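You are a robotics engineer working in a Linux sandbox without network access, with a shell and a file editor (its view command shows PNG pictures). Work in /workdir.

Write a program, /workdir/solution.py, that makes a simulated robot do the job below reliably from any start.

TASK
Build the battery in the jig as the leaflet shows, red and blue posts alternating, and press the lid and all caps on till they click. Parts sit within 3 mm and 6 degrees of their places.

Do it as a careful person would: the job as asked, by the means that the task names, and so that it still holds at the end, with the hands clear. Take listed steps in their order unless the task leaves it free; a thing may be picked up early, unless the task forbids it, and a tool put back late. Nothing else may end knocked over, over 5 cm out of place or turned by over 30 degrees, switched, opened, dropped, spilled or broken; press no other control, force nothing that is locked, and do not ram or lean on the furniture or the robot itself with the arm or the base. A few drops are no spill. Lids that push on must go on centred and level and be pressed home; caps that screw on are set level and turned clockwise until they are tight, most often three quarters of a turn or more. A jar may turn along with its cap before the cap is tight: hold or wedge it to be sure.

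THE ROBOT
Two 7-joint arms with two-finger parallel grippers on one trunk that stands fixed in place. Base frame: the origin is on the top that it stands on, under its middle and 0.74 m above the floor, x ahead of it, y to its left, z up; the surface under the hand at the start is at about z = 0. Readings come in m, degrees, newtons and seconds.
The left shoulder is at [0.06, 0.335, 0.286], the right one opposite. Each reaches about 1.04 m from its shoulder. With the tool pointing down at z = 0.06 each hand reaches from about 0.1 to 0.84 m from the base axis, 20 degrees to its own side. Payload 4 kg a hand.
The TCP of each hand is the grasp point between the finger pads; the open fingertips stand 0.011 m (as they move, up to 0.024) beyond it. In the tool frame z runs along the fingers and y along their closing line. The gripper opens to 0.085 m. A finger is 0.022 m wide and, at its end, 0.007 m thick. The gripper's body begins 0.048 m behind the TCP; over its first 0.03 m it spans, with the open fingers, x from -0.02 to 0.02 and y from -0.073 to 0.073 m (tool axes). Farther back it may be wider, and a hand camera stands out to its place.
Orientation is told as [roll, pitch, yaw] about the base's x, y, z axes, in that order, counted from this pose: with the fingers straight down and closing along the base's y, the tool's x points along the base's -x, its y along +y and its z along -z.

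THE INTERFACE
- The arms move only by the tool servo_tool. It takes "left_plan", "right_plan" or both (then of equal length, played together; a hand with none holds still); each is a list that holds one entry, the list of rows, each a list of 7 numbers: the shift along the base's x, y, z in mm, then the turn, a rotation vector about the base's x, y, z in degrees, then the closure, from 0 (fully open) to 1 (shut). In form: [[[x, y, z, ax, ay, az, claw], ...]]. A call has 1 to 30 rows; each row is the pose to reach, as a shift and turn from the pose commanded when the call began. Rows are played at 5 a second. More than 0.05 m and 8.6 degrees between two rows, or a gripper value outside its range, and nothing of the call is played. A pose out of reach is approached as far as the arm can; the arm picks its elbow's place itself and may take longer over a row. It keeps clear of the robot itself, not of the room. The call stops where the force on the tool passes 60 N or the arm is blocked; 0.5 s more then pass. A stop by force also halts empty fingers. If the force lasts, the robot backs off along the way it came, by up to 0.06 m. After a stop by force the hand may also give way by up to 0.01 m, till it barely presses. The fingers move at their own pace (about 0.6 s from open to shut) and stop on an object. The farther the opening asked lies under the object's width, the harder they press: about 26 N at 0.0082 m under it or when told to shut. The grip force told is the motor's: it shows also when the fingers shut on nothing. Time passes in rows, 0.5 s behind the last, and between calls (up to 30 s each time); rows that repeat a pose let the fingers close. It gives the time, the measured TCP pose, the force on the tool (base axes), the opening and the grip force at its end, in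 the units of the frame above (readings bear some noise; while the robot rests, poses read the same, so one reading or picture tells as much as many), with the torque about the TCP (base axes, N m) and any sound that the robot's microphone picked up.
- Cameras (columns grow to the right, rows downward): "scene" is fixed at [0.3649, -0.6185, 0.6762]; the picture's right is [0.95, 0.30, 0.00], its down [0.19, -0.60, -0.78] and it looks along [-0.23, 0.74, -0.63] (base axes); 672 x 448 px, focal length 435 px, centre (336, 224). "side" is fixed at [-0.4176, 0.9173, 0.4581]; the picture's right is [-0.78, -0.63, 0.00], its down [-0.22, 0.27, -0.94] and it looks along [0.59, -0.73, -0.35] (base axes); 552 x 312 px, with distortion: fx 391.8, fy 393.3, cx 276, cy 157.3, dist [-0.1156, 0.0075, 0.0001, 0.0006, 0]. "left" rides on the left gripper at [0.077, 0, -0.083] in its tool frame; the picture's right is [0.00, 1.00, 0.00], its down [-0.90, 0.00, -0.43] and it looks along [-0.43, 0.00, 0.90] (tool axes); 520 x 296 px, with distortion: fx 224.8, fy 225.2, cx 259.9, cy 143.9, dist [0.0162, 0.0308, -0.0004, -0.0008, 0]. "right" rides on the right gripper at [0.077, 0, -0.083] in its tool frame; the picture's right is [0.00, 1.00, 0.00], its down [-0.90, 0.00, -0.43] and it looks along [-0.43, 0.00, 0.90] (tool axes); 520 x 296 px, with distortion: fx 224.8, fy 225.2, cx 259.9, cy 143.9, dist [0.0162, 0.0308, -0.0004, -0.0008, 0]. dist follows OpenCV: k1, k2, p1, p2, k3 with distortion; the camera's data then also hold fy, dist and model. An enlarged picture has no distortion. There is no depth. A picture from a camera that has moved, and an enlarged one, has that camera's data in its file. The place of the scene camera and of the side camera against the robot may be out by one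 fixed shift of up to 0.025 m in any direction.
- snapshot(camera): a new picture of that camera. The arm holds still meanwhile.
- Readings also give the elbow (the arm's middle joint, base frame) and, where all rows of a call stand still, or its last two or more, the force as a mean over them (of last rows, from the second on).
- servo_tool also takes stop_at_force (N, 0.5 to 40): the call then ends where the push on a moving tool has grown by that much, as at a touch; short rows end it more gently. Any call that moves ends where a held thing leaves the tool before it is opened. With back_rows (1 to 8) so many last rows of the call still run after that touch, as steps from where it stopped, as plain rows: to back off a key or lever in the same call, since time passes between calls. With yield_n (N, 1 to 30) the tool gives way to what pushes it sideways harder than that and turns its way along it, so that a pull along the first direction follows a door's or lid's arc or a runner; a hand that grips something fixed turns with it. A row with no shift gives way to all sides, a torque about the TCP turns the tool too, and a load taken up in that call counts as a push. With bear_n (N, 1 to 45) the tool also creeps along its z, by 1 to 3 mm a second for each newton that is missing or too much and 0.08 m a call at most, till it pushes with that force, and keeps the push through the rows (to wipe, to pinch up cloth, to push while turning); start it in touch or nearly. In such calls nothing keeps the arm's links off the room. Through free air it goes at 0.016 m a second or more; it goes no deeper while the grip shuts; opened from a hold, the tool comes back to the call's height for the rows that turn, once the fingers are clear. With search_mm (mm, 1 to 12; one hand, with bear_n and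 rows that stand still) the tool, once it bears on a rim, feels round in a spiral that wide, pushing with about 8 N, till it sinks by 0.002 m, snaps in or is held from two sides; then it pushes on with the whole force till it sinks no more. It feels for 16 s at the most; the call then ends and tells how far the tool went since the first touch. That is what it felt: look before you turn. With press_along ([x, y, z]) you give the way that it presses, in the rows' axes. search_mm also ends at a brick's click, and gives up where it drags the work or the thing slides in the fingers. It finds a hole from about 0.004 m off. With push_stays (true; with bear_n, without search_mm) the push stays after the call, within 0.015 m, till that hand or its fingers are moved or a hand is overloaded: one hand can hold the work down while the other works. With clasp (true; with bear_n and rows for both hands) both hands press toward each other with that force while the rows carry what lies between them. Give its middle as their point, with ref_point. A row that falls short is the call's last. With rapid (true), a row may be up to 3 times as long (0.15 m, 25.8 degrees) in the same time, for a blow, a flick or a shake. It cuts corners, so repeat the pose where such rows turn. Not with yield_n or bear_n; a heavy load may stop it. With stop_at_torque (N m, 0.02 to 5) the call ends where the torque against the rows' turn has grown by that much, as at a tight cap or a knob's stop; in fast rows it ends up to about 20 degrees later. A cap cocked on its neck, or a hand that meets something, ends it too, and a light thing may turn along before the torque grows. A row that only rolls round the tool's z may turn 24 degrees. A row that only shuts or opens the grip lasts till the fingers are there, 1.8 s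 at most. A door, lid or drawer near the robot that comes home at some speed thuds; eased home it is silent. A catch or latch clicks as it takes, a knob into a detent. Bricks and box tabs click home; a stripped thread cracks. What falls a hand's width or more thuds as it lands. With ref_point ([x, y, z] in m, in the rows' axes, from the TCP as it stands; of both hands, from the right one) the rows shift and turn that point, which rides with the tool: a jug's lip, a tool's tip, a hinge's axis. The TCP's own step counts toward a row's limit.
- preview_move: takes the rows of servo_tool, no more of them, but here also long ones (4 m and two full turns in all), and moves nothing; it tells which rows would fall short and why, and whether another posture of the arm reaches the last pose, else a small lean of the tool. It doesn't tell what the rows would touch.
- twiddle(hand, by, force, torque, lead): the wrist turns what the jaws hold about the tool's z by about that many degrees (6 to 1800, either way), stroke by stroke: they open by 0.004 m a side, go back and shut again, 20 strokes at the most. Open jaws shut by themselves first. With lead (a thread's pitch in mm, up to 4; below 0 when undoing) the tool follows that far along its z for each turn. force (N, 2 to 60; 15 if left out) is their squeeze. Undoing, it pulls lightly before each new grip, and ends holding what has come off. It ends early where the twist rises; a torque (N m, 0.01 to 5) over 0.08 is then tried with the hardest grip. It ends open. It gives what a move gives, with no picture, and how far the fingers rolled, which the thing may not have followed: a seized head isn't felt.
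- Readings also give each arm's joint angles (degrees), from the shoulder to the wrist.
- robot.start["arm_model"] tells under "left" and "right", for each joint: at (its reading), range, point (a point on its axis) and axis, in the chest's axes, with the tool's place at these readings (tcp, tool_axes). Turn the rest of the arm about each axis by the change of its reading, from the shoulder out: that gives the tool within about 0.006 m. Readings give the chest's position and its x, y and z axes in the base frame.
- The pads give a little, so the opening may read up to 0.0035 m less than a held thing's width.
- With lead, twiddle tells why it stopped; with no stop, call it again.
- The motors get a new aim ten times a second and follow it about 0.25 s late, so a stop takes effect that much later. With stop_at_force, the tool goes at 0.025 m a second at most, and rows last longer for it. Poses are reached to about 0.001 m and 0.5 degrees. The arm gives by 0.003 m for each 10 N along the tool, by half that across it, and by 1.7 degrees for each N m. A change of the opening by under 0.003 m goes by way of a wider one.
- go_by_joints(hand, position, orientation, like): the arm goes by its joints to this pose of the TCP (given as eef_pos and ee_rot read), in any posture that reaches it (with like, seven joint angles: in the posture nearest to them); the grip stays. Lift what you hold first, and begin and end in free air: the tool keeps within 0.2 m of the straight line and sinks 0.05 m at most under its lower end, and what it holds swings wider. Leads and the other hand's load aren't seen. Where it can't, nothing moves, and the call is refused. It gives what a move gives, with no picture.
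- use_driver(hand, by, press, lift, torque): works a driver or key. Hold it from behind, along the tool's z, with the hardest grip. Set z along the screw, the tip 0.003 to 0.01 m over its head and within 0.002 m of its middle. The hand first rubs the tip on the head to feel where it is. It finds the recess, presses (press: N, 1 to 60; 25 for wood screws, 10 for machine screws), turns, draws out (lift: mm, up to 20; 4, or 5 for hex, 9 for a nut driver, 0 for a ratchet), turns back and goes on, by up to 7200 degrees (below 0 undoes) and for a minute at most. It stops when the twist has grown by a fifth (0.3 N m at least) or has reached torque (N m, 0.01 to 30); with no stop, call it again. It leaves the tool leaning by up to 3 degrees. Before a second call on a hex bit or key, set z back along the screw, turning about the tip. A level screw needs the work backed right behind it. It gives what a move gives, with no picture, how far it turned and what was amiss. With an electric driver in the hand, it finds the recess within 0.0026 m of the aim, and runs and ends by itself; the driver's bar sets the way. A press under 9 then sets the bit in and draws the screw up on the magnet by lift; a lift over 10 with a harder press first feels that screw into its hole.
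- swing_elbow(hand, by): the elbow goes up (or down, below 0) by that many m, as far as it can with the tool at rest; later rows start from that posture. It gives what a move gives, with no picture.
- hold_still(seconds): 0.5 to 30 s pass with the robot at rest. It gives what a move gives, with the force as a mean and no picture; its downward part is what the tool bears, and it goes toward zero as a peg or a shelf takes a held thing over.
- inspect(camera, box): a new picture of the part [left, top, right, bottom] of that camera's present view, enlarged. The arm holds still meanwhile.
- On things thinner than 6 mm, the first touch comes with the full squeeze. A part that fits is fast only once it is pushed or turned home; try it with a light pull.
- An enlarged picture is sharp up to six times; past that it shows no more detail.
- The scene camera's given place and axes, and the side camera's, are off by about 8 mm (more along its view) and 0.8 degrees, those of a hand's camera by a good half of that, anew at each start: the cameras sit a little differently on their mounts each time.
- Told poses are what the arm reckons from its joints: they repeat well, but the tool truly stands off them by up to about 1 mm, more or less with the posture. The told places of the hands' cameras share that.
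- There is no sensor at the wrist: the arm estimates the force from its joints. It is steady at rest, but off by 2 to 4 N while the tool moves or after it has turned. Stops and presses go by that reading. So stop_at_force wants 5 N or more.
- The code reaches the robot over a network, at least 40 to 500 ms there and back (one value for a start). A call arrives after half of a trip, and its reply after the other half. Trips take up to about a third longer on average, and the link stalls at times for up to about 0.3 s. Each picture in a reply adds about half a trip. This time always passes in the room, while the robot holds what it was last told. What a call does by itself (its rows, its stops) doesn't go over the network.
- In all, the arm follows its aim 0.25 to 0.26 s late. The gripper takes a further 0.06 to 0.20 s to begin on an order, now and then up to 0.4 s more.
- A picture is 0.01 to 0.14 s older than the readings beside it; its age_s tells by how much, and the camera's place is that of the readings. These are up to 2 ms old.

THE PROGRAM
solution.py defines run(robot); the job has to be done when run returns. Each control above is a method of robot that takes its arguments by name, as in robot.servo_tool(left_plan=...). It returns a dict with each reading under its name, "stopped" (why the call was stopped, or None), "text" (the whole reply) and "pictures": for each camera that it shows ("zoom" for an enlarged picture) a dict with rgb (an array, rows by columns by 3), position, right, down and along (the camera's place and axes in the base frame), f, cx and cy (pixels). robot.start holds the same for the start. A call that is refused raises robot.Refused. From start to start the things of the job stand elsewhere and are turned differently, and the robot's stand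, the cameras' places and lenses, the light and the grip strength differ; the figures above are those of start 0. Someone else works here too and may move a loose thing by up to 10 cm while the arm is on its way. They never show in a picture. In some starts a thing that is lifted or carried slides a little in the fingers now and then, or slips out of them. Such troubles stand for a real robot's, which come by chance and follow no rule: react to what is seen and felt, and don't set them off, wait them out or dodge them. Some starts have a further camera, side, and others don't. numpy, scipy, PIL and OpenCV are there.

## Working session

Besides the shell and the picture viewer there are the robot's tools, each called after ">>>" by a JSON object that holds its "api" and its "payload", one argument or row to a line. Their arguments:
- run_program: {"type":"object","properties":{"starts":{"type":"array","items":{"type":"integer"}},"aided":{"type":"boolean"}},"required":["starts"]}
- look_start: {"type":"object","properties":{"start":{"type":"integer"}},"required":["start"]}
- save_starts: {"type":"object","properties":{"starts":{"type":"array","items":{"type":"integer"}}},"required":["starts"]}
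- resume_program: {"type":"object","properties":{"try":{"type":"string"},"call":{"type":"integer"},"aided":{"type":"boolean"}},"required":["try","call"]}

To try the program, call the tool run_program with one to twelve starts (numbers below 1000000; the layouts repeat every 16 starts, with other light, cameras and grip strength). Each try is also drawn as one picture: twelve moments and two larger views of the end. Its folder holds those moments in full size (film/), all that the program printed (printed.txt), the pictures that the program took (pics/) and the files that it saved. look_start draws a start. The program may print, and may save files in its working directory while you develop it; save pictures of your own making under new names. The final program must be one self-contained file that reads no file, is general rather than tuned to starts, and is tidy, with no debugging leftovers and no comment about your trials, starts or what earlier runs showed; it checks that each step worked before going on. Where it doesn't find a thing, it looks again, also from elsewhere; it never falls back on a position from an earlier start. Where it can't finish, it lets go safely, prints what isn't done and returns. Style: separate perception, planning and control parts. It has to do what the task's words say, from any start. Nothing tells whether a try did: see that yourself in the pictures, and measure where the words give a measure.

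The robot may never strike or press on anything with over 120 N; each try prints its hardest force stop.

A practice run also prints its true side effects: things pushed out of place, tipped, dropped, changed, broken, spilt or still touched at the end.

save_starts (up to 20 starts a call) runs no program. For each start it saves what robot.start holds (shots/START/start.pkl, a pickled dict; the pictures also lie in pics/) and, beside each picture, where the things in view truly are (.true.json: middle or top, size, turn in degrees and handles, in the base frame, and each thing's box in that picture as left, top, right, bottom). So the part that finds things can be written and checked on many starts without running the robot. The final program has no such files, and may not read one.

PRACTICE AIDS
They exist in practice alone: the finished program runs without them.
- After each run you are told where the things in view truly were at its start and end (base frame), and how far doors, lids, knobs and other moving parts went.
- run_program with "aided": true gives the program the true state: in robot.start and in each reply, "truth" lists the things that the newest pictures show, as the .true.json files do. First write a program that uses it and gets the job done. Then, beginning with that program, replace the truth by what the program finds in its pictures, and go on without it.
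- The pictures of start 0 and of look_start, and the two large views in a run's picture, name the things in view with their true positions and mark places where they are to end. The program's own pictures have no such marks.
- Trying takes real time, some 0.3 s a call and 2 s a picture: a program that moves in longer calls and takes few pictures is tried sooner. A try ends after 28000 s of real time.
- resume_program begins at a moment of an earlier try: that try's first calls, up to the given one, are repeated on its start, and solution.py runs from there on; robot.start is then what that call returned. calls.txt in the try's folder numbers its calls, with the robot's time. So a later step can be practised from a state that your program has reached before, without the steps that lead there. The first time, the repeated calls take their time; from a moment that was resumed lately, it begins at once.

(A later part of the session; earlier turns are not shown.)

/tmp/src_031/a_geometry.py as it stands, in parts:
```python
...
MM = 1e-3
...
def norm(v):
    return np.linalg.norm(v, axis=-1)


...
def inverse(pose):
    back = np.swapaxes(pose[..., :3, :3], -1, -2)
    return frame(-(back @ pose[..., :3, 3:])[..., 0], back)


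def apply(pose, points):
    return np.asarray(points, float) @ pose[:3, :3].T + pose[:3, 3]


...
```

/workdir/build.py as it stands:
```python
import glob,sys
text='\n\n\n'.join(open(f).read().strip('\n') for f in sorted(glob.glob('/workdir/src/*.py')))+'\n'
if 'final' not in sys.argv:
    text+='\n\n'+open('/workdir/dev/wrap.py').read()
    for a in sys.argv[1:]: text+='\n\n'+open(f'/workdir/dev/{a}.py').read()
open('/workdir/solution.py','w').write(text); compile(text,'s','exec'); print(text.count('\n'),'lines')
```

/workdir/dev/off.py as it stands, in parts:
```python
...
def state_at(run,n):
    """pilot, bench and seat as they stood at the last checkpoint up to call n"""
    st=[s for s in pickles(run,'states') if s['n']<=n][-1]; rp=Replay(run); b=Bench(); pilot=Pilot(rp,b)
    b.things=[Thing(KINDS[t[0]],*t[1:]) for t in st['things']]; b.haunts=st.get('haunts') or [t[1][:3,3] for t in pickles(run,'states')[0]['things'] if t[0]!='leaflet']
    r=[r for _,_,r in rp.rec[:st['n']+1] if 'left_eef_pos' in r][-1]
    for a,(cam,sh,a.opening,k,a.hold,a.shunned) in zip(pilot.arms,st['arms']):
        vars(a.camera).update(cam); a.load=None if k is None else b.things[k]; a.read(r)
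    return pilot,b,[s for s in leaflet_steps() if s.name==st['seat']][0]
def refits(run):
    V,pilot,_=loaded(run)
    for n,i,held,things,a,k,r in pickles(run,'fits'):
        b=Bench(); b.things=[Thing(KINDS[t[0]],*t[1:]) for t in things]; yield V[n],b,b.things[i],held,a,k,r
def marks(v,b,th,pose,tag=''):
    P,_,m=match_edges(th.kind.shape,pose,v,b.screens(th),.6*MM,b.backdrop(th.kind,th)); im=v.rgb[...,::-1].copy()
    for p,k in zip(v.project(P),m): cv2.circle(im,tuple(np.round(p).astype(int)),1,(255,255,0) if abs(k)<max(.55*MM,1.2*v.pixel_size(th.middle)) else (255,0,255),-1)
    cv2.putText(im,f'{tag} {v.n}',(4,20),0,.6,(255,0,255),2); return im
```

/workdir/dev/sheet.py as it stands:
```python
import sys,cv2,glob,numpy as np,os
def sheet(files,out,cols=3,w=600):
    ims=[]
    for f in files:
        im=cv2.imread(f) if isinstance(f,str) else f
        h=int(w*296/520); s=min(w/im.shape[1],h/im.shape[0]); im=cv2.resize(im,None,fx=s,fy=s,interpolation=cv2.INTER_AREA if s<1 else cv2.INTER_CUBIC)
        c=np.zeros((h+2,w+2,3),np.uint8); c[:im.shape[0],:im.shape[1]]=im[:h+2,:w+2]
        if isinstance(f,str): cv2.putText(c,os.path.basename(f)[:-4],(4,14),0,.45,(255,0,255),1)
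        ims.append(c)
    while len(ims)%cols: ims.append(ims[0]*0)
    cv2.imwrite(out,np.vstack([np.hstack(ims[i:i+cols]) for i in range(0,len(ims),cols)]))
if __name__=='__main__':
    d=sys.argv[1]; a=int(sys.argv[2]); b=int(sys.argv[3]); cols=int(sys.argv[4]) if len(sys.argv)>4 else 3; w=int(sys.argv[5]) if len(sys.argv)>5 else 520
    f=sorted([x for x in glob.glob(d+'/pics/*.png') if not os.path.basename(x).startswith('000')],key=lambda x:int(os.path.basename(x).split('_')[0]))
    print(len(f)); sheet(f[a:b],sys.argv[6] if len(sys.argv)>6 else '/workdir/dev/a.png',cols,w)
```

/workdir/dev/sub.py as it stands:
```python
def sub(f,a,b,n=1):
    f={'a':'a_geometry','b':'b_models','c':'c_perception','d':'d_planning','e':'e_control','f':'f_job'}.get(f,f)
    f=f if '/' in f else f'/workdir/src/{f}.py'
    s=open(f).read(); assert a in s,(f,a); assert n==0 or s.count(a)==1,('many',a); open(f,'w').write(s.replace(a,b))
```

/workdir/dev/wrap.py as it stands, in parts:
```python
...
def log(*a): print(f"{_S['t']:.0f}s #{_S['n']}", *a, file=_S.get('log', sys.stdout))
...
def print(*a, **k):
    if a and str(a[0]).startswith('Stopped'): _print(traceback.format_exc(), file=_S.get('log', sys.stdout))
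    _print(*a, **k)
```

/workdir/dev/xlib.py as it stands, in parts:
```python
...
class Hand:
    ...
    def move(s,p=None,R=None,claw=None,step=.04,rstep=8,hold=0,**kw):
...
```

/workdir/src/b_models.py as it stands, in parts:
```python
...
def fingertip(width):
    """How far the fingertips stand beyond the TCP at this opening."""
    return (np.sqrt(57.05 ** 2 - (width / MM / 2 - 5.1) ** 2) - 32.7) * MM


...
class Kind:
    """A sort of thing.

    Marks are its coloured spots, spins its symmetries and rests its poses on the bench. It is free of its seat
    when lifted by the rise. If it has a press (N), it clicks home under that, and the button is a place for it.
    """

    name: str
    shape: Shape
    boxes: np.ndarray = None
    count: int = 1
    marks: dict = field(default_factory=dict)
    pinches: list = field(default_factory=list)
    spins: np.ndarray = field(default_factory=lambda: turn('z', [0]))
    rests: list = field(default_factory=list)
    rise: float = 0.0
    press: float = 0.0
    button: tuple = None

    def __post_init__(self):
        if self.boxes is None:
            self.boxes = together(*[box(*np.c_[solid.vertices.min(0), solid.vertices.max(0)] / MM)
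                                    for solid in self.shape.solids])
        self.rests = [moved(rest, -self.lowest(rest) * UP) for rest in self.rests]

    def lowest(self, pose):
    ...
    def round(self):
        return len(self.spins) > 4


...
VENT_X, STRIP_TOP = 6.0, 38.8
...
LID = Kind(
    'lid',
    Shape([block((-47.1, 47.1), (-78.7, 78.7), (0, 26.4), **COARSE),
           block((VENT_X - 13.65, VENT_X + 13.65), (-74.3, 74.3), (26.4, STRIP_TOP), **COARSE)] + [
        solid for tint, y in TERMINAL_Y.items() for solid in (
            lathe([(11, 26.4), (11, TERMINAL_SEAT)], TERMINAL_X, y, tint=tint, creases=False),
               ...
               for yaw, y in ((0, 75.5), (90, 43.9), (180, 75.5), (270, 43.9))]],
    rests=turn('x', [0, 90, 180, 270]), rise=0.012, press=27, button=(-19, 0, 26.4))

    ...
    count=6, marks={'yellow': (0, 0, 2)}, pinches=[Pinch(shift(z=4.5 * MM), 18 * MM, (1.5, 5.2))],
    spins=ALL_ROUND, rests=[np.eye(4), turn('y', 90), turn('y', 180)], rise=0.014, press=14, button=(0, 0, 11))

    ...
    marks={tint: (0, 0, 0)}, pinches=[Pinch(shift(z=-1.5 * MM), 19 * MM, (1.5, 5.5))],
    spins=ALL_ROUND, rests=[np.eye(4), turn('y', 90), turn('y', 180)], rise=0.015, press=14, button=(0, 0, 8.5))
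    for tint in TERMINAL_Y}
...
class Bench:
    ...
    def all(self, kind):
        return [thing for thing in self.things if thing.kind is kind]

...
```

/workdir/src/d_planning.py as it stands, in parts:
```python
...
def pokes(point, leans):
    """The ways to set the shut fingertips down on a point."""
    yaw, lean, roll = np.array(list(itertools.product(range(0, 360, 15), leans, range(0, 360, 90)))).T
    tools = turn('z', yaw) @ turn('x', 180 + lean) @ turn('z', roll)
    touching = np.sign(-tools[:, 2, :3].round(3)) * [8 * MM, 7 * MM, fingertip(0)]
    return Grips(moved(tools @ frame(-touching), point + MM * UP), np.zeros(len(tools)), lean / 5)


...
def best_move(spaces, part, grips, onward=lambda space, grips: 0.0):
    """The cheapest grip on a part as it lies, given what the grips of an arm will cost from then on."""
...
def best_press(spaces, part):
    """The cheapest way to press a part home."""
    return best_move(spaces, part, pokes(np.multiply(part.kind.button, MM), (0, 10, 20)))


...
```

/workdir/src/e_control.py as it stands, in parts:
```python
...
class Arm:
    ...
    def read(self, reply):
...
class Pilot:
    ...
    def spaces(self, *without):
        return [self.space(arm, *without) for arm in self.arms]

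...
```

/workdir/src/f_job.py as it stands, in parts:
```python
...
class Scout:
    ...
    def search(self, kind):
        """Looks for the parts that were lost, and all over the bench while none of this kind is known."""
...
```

View /workdir/tmp_ends.png

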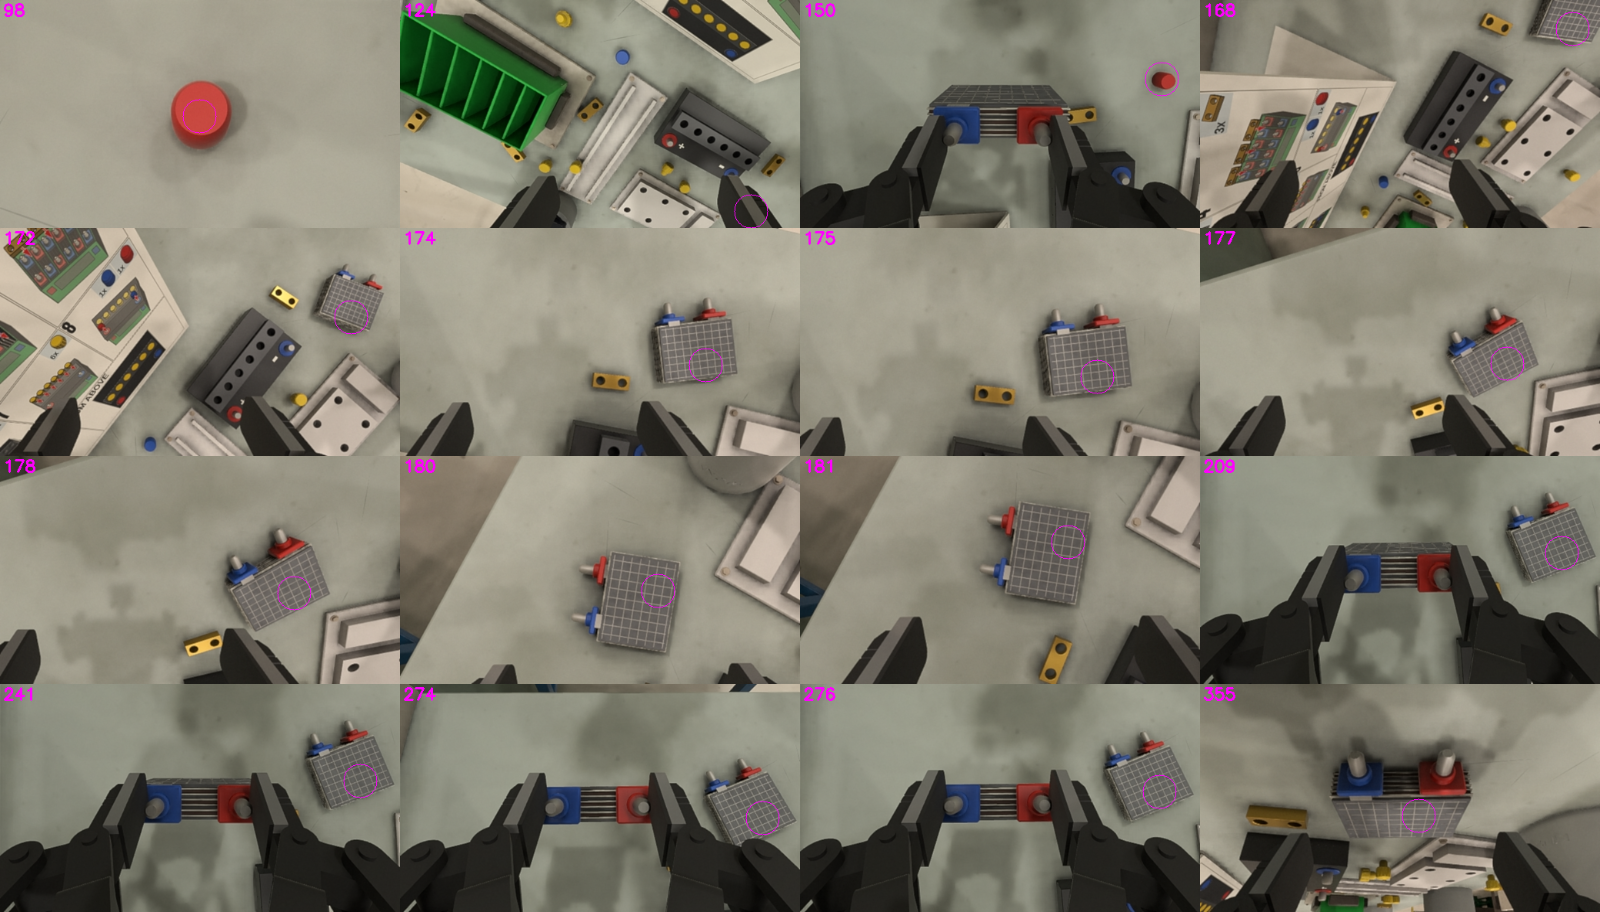

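```bash
cd /workdir; for s in 139 138; do echo == $s; grep -B12 "TROUBLE the part came down" runs/040_start$s/log.txt | grep -v "swing_elbow\| go \|head pan, tilt: [^|]*$" | cut -c1-230; done; echo == 137;  grep -B14 -A3 "TROUBLE a lid" runs/040_start137/log.txt | grep -v "swing_elbow\| go " | cut -c1-200
```

```text
== 139
517s #216   refit  plate group sup 0.71 [169.9 467.2 5.9 yaw -0.0 tilt 0.1] moved [-0.7  0.3 -0.1] [ 0.1  0.1 -0.2] 
523s #218 set_fingers 0.0 -> 51.9 F [-0.5, 0.2, 0.4] 
528s #219 advance plate group in cell 2
528s #219 put left seat [200.2 237.7 12.5 yaw 179.9 tilt 0.0] lean 30
540s #224   refit held plate group sup 0.74 [200.0 237.3 109.2 yaw -180.0 tilt 1.5] moved [-0.2 -0.2  0.3] [ 0.8 -1.   0.3] 
540s #225   refit  case sup 0.96 [201.1 200.2 1.1 yaw 0.0 tilt 0.0] moved [ 0.9 -0.6  0.5] [ 0.   0.  -0.1] 
551s #227   reply [0.1999, 0.2332, 0.1786] F [0.7, -0.4, -4.4] w 0.0519 stopped in row 3 (left hand): the force on the tool changed by as much as was asked; the commanded pose now lies on the row's line, as far along as the tool g
568s #228   reply [0.2026, 0.2291, 0.1771] F [-4.8, 2.9, 2.2] w 0.0519 the left tool went since the first touch: [0.0024, -0.0038, -0.0009]
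568s #228 __init__ TROUBLE the part came down on something 
--
628s #247 advance plate group in cell 4
628s #247 put left seat [200.1 188.5 12.6 yaw 179.9 tilt 0.0] lean 45
643s #250   refit held plate group sup 0.69 [201.0 217.3 108.1 yaw -179.6 tilt 19.3] moved [ 0.1 28.9  0.3] [ 0.2 19.5 -0.1] 
643s #251   refit  case sup 0.96 [201.2 200.4 0.9 yaw -0.1 tilt 0.0] moved [ 1.1 -0.3  0.4] [-0. -0.  0.] 
643s #251 advance plate group in cell 4
643s #251 put left seat [200.1 188.5 12.6 yaw 179.9 tilt 0.0] lean 26
651s #253   refit held plate group sup 0.71 [201.2 187.9 110.2 yaw 179.8 tilt 0.7] moved [ 0.9 -0.4  1.4] [-0.7 -0.5  0.3] 
651s #254   refit  case sup 0.95 [201.4 200.1 1.2 yaw -0.1 tilt 0.0] moved [ 1.2 -0.7  0.7] [-0.  0.  0.] 
662s #256   reply [0.2003, 0.1868, 0.1789] F [0.3, -0.5, -1.9] w 0.0519 stopped in row 3 (left hand): the force on the tool changed by as much as was asked; the commanded pose now lies on the row's line, as far along as the tool g
679s #257   reply [0.2025, 0.1884, 0.1785] F [-3.8, 0.9, 6.1] w 0.0519 the left tool went since the first touch: [0.0024, 0.0019, -0.0002]
679s #257 __init__ TROUBLE the part came down on something 
--
778s #289 put left seat [200.1 139.3 12.6 yaw 179.9 tilt 0.0] lean 45
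792s #293   refit held plate group sup 0.71 [200.7 170.8 113.5 yaw 179.9 tilt 21.9] moved [ 0.6 30.9  4.7] [ 0.3 21.9  0.5] 
792s #294   refit  case sup 0.97 [201.4 200.1 1.4 yaw -0.0 tilt 0.0] moved [ 1.3 -0.6  0.8] [ 0.  0. -0.] 
792s #294 advance plate group in cell 6
792s #294 put left seat [200.1 139.3 12.6 yaw 179.9 tilt 0.0] lean 23
801s #296   refit held plate group sup 0.69 [198.9 138.0 109.5 yaw 180.0 tilt 1.1] moved [-1.2 -1.5  0.9] [ 0.9 -1.   0.4] 
801s #297   refit  case sup 0.97 [201.2 199.9 1.4 yaw -0.0 tilt 0.0] moved [ 1.1 -0.8  0.9] [ 0.   0.  -0.1] 
811s #299   reply [0.1994, 0.1375, 0.1797] F [0.5, -0.6, -3.7] w 0.0519 stopped in row 3 (left hand): the force on the tool changed by as much as was asked; the commanded pose now lies on the row's line, as far along as the tool g
828s #300   reply [0.2008, 0.1351, 0.1777] F [-0.9, -1.7, 4.6] w 0.0519 the left tool went since the first touch: [0.0014, -0.002, -0.0018]
828s #300 __init__ TROUBLE the part came down on something 
== 138
353s #182 take left plate group [169.5 210.5 6.0 yaw 0.1 tilt 0.0] w 53 lean 30 in tool [-47.7   0.   85.6]
364s #186   refit  plate group sup 0.83 [169.4 209.9 5.8 yaw 0.2 tilt 0.1] moved [-0.1 -0.7 -0.2] [ 0.   0.1 -0. ] 
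369s #188 set_fingers 0.0 -> 52.1 F [0.2, 1.0, -0.7] 
374s #189 advance plate group in cell 6
374s #189 put left seat [199.9 -261.8 12.1 yaw -179.9 tilt 0.0] lean 30
382s #192   refit held plate group sup 0.74 [197.2 -264.1 106.4 yaw -179.9 tilt 1.8] moved [-1.8 -2.5 -1.3] [-0.8  0.9 -0.5] 
382s #193   refit  case sup 0.46 NONE moved [0. 0. 0.] [0. 0. 0.] 
391s #195   reply [0.1992, -0.2601, 0.1816] F [0.0, -0.6, -3.0] w 0.0521 stopped in row 3 (left hand): the force on the tool changed by as much as was asked; the commanded pose now lies on the row's line, as far along as the tool 
408s #196   reply [0.1976, -0.2584, 0.1803] F [0.3, -1.0, 3.5] w 0.0521 the left tool went since the first touch: [-0.0026, 0.0015, -0.0008]
408s #196 __init__ TROUBLE the part came down on something 
== 137
900s #406   reply [0.2116, -0.0665, 0.1438] F [-1.7, -1.0, -1.7] w 0.0268 heard: pop
900s #406 set_fingers 27.0 -> 26.8 F [-1.7, -1.0, -1.7] 
902s #408   refit  vent cap sup 1.00 [204.5 -63.4 118.8 yaw -165.0 tilt 0.1] moved [0.1 0.3 0.3] [-0.1  0.  -0. ] 
902s #408 advance vent cap of cell 2
902s #408 press vent cap [206.5 -64.0 119.2 yaw -165.0 tilt 0.0] 16 N
909s #410   reply [0.207, -0.0638, 0.1531] F [-1.3, 1.8, 2.1] w 0.0 stopped in row 15 (left hand): the force on the tool changed by as much as was asked; the commanded pose now lies on the row's line,
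912s #411   reply [0.2071, -0.0639, 0.1531] F [-0.3, 0.6, 1.0] w 0.0 stopped in row 15 (left hand): the force on the tool changed by as much as was asked; the commanded pose now lies on the row's line
914s #413   refit  vent cap sup 0.82 [204.1 -63.9 118.2 yaw -165.0 tilt 0.0] moved [-2.4  0.1  0.2] [-0.  0. -0.] 
914s #413 press lid [200.4 -101.2 77.6 yaw 0.0 tilt 0.0] 29 N
919s #415   reply [0.1811, -0.1009, 0.1401] F [-0.8, 0.7, -1.0] w 0.0 stopped in row 10 (left hand): the force on the tool changed by as much as was asked; the commanded pose now lies on the row's lin
923s #416   reply [0.1813, -0.1013, 0.14] F [0.3, 2.4, 2.9] w 0.0 stopped in row 18 (left hand): the force on the tool changed by as much as was asked; the commanded pose now lies on the row's line, a
925s #418   refit  lid sup 0.52 NONE moved [0. 0. 0.] [-0. -0.  0.] 
925s #418 __init__ TROUBLE a lid is not where it was 
925s #418 advance vent cap of cell 2
```

```bash
cd /workdir; python3 - <<'E'
import sys; sys.path.insert(0,'dev')
from off import *
ims=[]
for run,ns in (('040_start139',(216,224,250,253,293,296)),('040_start138',(192,193)),('040_start137',(418,))):
    for v,b,th,held,a,k,r in refits(run):
        if v.n in ns:
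            ims.append(marks(v,b,th,r if r is not None else th.pose,run[-3:]))
sheet(ims,'tmp_ends.png',3,620)
E
```

```text
(no output)
```

View /workdir/tmp_ends.png

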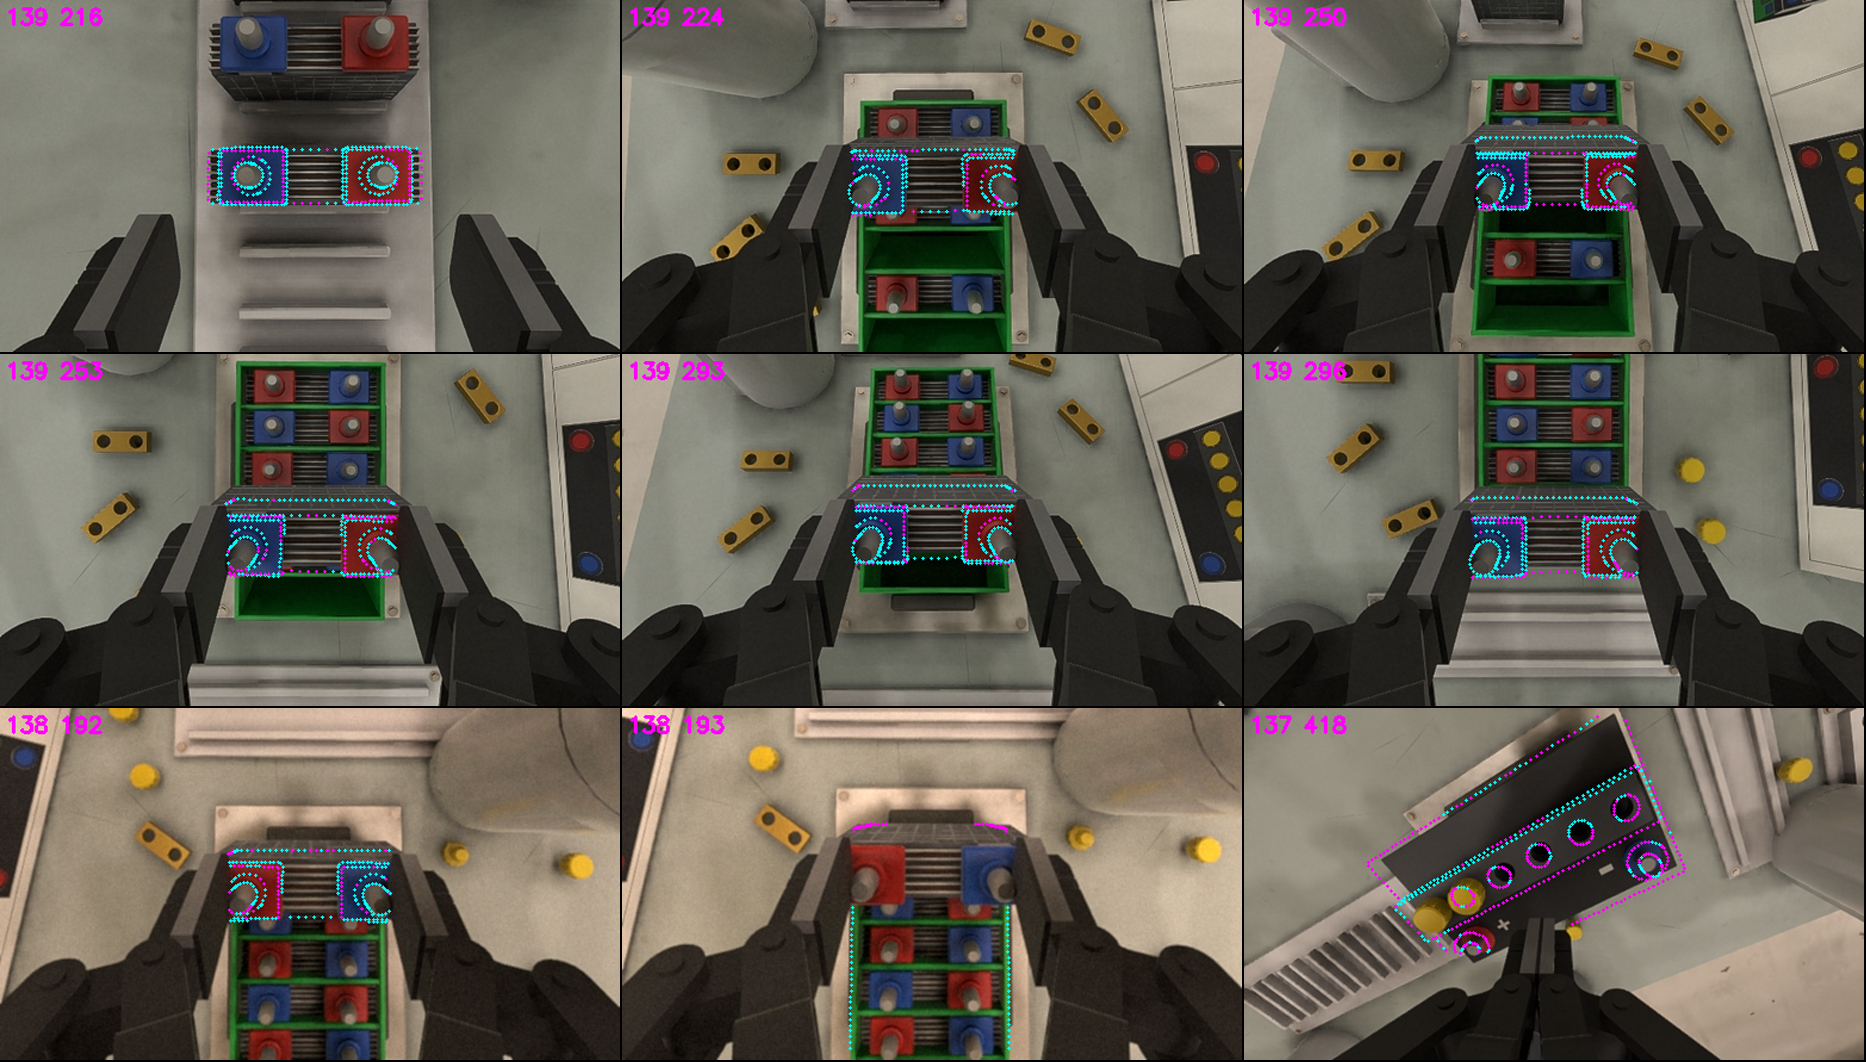

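```bash
cd /workdir; python3 - <<'E'
exec(open('dev/sub.py').read())
sub('b','''it clicks home under that, and the button is a place for it.''','''it clicks home under that, and the buttons are places for it.''')
sub('b','''    button: tuple = None''','''    buttons: list = field(default_factory=list)''')
sub('b','''press=27, button=(-19, 0, 26.4))''','''press=27, buttons=[(VENT_X, 0, STRIP_TOP), (-28, 0, 26.4)])''')
sub('b','''press=14, button=(0, 0, 11))''','''press=14, buttons=[(0, 0, 11)])''')
sub('b','''press=14, button=(0, 0, 8.5))''','''press=14, buttons=[(0, 0, 8.5)])''')
sub('d','''    """The cheapest way to press a part home."""
    return best_move(spaces, part, pokes(np.multiply(part.kind.button, MM), (0, 10, 20)))
''','''    """The cheapest way to press a part home, at the first of its buttons that a hand gets at."""
    moves = [best_move(spaces, part, pokes(np.multiply(button, MM), (0, 10, 20))) for button in part.kind.buttons]
    return min(moves, key=lambda move: move.cost == np.inf)
''')
E
grep -n "button" src/*.py dev/wrap.py | cut -c1-140
python3 - <<'E'
import glob,re,numpy as np
rows=[]
for r in sorted(glob.glob('runs/03[0-9]_*')+glob.glob('runs/040_*')):
    try: L=open(r+'/log.txt').read().split('\n')
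    except: continue
    w=lean=None;last=None
    for i,l in enumerate(L):
        m=re.search(r'take \w+ plate group .* w (\d+) lean (\d+)',l)
        if m: w,lean=m[1],m[2]
        m=re.search(r'reply \[(\S+), (\S+), (\S+)\]',l)
        if m: last=np.array(m.groups(),float)*1000
        if 'plate group has slipped' in l:
            got=None
            for l2 in L[i+1:]:
                m=re.search(r' add plate group \[(\S+) (\S+) (\S+) yaw (\S+) tilt (\S+)\]',l2)
                if m: got=np.array(m.groups(),float); break
                if ' take ' in l2: break
            rows.append((last[2],r[5:],w,lean,last.round(),None if got is None else (got[:2]-last[:2]).round(),None if got is None else (got[2],got[4])))
for r in sorted(rows,key=lambda r:r[0]): print(*r[1:], '' if r[5] is None else round(np.linalg.norm(r[5])))
E
```

```text
src/b_models.py:69:    when lifted by the rise. If it has a press (N), it clicks home under that, and the buttons are places for it.
src/b_models.py:82:    buttons: list = field(default_factory=list)
src/b_models.py:184:    rests=turn('x', [0, 90, 180, 270]), rise=0.012, press=27, buttons=[(VENT_X, 0, STRIP_TOP), (-28, 0, 26.4)])
src/b_models.py:191:    spins=ALL_ROUND, rests=[np.eye(4), turn('y', 90), turn('y', 180)], rise=0.014, press=14, buttons=[(0, 0, 11)])
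src/b_models.py:196:    spins=ALL_ROUND, rests=[np.eye(4), turn('y', 90), turn('y', 180)], rise=0.015, press=14, buttons=[(0, 0, 8.5)])
src/d_planning.py:361:    """The cheapest way to press a part home, at the first of its buttons that a hand gets at."""
src/d_planning.py:362:    moves = [best_move(spaces, part, pokes(np.multiply(button, MM), (0, 10, 20))) for button in part.kind.buttons]
039_start128 53 30 [ 462. -180.  113.] None None 
039_start123 53 45 [442. -57. 125.] [ -8. -20.] (np.float64(10.1), np.float64(90.0)) 22
039_start132 53 0 [260. -68. 126.] [1. 1.] (np.float64(0.0), np.float64(0.0)) 1
032_start83 53 15 [168.  64. 132.] [1. 4.] (np.float64(3.8), np.float64(0.0)) 4
040_start144 53 15 [168. 567. 132.] [-2. -6.] (np.float64(8.1), np.float64(13.4)) 6
036_start109 53 0 [169. 212. 134.] [0. 2.] (np.float64(4.9), np.float64(0.0)) 2
040_start142 53 15 [170. 171. 134.] [-1. -5.] (np.float64(4.0), np.float64(0.0)) 5
032_start82 53 45 [169. 374. 135.] [-1. -7.] (np.float64(4.3), np.float64(0.0)) 7
036_start110 53 15 [170. 113. 136.] [-6.  6.] (np.float64(4.9), np.float64(0.0)) 8
032_start80 53 15 [168. 567. 136.] [-1. -5.] (np.float64(5.7), np.float64(0.0)) 5
036_start111 53 30 [172. 209. 136.] [1. 3.] (np.float64(4.5), np.float64(0.0)) 3
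036_start101 53 0 [169. 211. 139.] [1. 3.] (np.float64(5.8), np.float64(0.0)) 3
040_start142 53 15 [168. 257. 139.] [-7.  6.] (np.float64(4.5), np.float64(0.0)) 9
035_start89 53 15 [170. 113. 140.] [4. 4.] (np.float64(7.5), np.float64(14.5)) 6
039_start127 53 0 [170. -30. 143.] [0. 1.] (np.float64(5.0), np.float64(0.0)) 1
035_start89 53 0 [320. 132. 143.] [-1. -1.] (np.float64(0.0), np.float64(0.0)) 1
040_start144 53 30 [168. 420. 145.] [ 3. -3.] (np.float64(7.1), np.float64(0.0)) 4
036_start110 53 15 [165. 113. 148.] [-1.  5.] (np.float64(4.7), np.float64(0.0)) 5
032_start83 53 0 [170.  70. 148.] [-1. -1.] (np.float64(3.5), np.float64(0.0)) 1
036_start103 78 15 [302. 121. 149.] None None 
032_start86 53 15 [170. 110. 149.] [10.  4.] (np.float64(5.4), np.float64(0.0)) 11
040_start146 53 15 [170. 563. 158.] [17. -5.] (np.float64(5.9), np.float64(0.0)) 18
040_start136 53 30 [171. 468. 160.] [-39.  -6.] (np.float64(10.1), np.float64(27.9)) 39
035_start89 53 0 [170. 164. 163.] [1. 2.] (np.float64(5.2), np.float64(0.0)) 2
036_start101 20 15 [296.  73. 166.] [-32.  15.] (np.float64(10.1), np.float64(90.0)) 35
040_start136 53 30 [170. 468. 169.] [-0. -3.] (np.float64(6.1), np.float64(0.0)) 3
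038_start122 53 30 [170. 209. 171.] [-1.  3.] (np.float64(5.3), np.float64(0.0)) 3
032_start84 53 15 [171. 615. 174.] [-1. -5.] (np.float64(5.5), np.float64(0.0)) 5
039_start128 53 0 [423. -81. 174.] [-29.  13.] (np.float64(39.0), np.float64(90.0)) 32
040_start136 53 30 [171. 469. 175.] [-1. -3.] (np.float64(6.1), np.float64(0.0)) 3
038_start117 53 15 [170. 112. 176.] [-1.  7.] (np.float64(4.7), np.float64(0.0)) 7
032_start78 53 15 [171. 256. 192.] [2. 7.] (np.float64(5.0), np.float64(0.0)) 7
036_start103 53 30 [181.  41. 194.] [ 69. -25.] (np.float64(11.2), np.float64(90.1)) 73
036_start101 78 30 [177.  35. 196.] [ 87. -34.] (np.float64(38.5), np.float64(89.8)) 93
040_start146 53 0 [ 319. -177.  197.] [ -98. -131.] (np.float64(10.1), np.float64(90.0)) 164
039_start128 53 45 [168. 424. 197.] [16. -6.] (np.float64(6.7), np.float64(0.0)) 17
035_start89 53 30 [319. 187. 198.] [83. 69.] (np.float64(20.9), np.float64(99.1)) 108
032_start80 53 30 [175. 621. 200.] [ -4. -96.] (np.float64(25.9), np.float64(90.0)) 96
040_start146 53 15 [294. 161. 208.] [-35. 159.] (np.float64(12.3), np.float64(75.0)) 163
039_start123 53 30 [290. 455. 209.] [136.  57.] (np.float64(25.0), np.float64(102.4)) 147
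039_start134 53 15 [194.  -1. 211.] None None 
038_start120 53 30 [297. 413. 213.] [80. 21.] (np.float64(11.0), np.float64(87.5)) 83
039_start132 53 15 [348. 310. 216.] [-45. 132.] (np.float64(10.1), np.float64(90.0)) 139
040_start144 53 45 [308. 269. 217.] [-60.  76.] (np.float64(10.1), np.float64(90.0)) 97
035_start91 53 0 [368. 375. 219.] [-46. 124.] (np.float64(0.0), np.float64(0.0)) 132
032_start84 53 0 [200. 139. 222.] [211. -26.] (np.float64(34.7), np.float64(62.8)) 213
040_start136 53 45 [191. 118. 230.] [  50. -128.] (np.float64(17.0), np.float64(91.1)) 137
040_start142 53 15 [204. -35. 236.] [49. 77.] (np.float64(16.2), np.float64(91.3)) 91
032_start84 53 0 [200. 160. 243.] [ 167. -173.] (np.float64(10.1), np.float64(90.0)) 240
```

```bash
cd /workdir; python3 build.py; python3 - <<'E'
import sys; sys.path.insert(0,'dev')
from off import *
for run,n in (('040_start137',413),('040_start141',328),('040_start141',460)):
    pilot,b,seat=state_at(run,n)
    lid=b.all(LID)[0]
    m=best_press(pilot.spaces(lid),lid); print(seat.name,m.cost,m.arm,apply(inverse(lid.pose),apply(m.tool,[0,0,fingertip(0)]))*1e3)
E
awk 'length>120' src/*.py | wc -l
```

```text
2393 lines
vent cap of cell 2 0.07486412196071322 0 [ 6.   0.  39.8]
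vent cap of cell 1 0.26714842064268335 1 [ 6.   0.  39.8]
blue terminal cap 4.213958176386721 0 [-20.1215   0.      28.7892]
0
```

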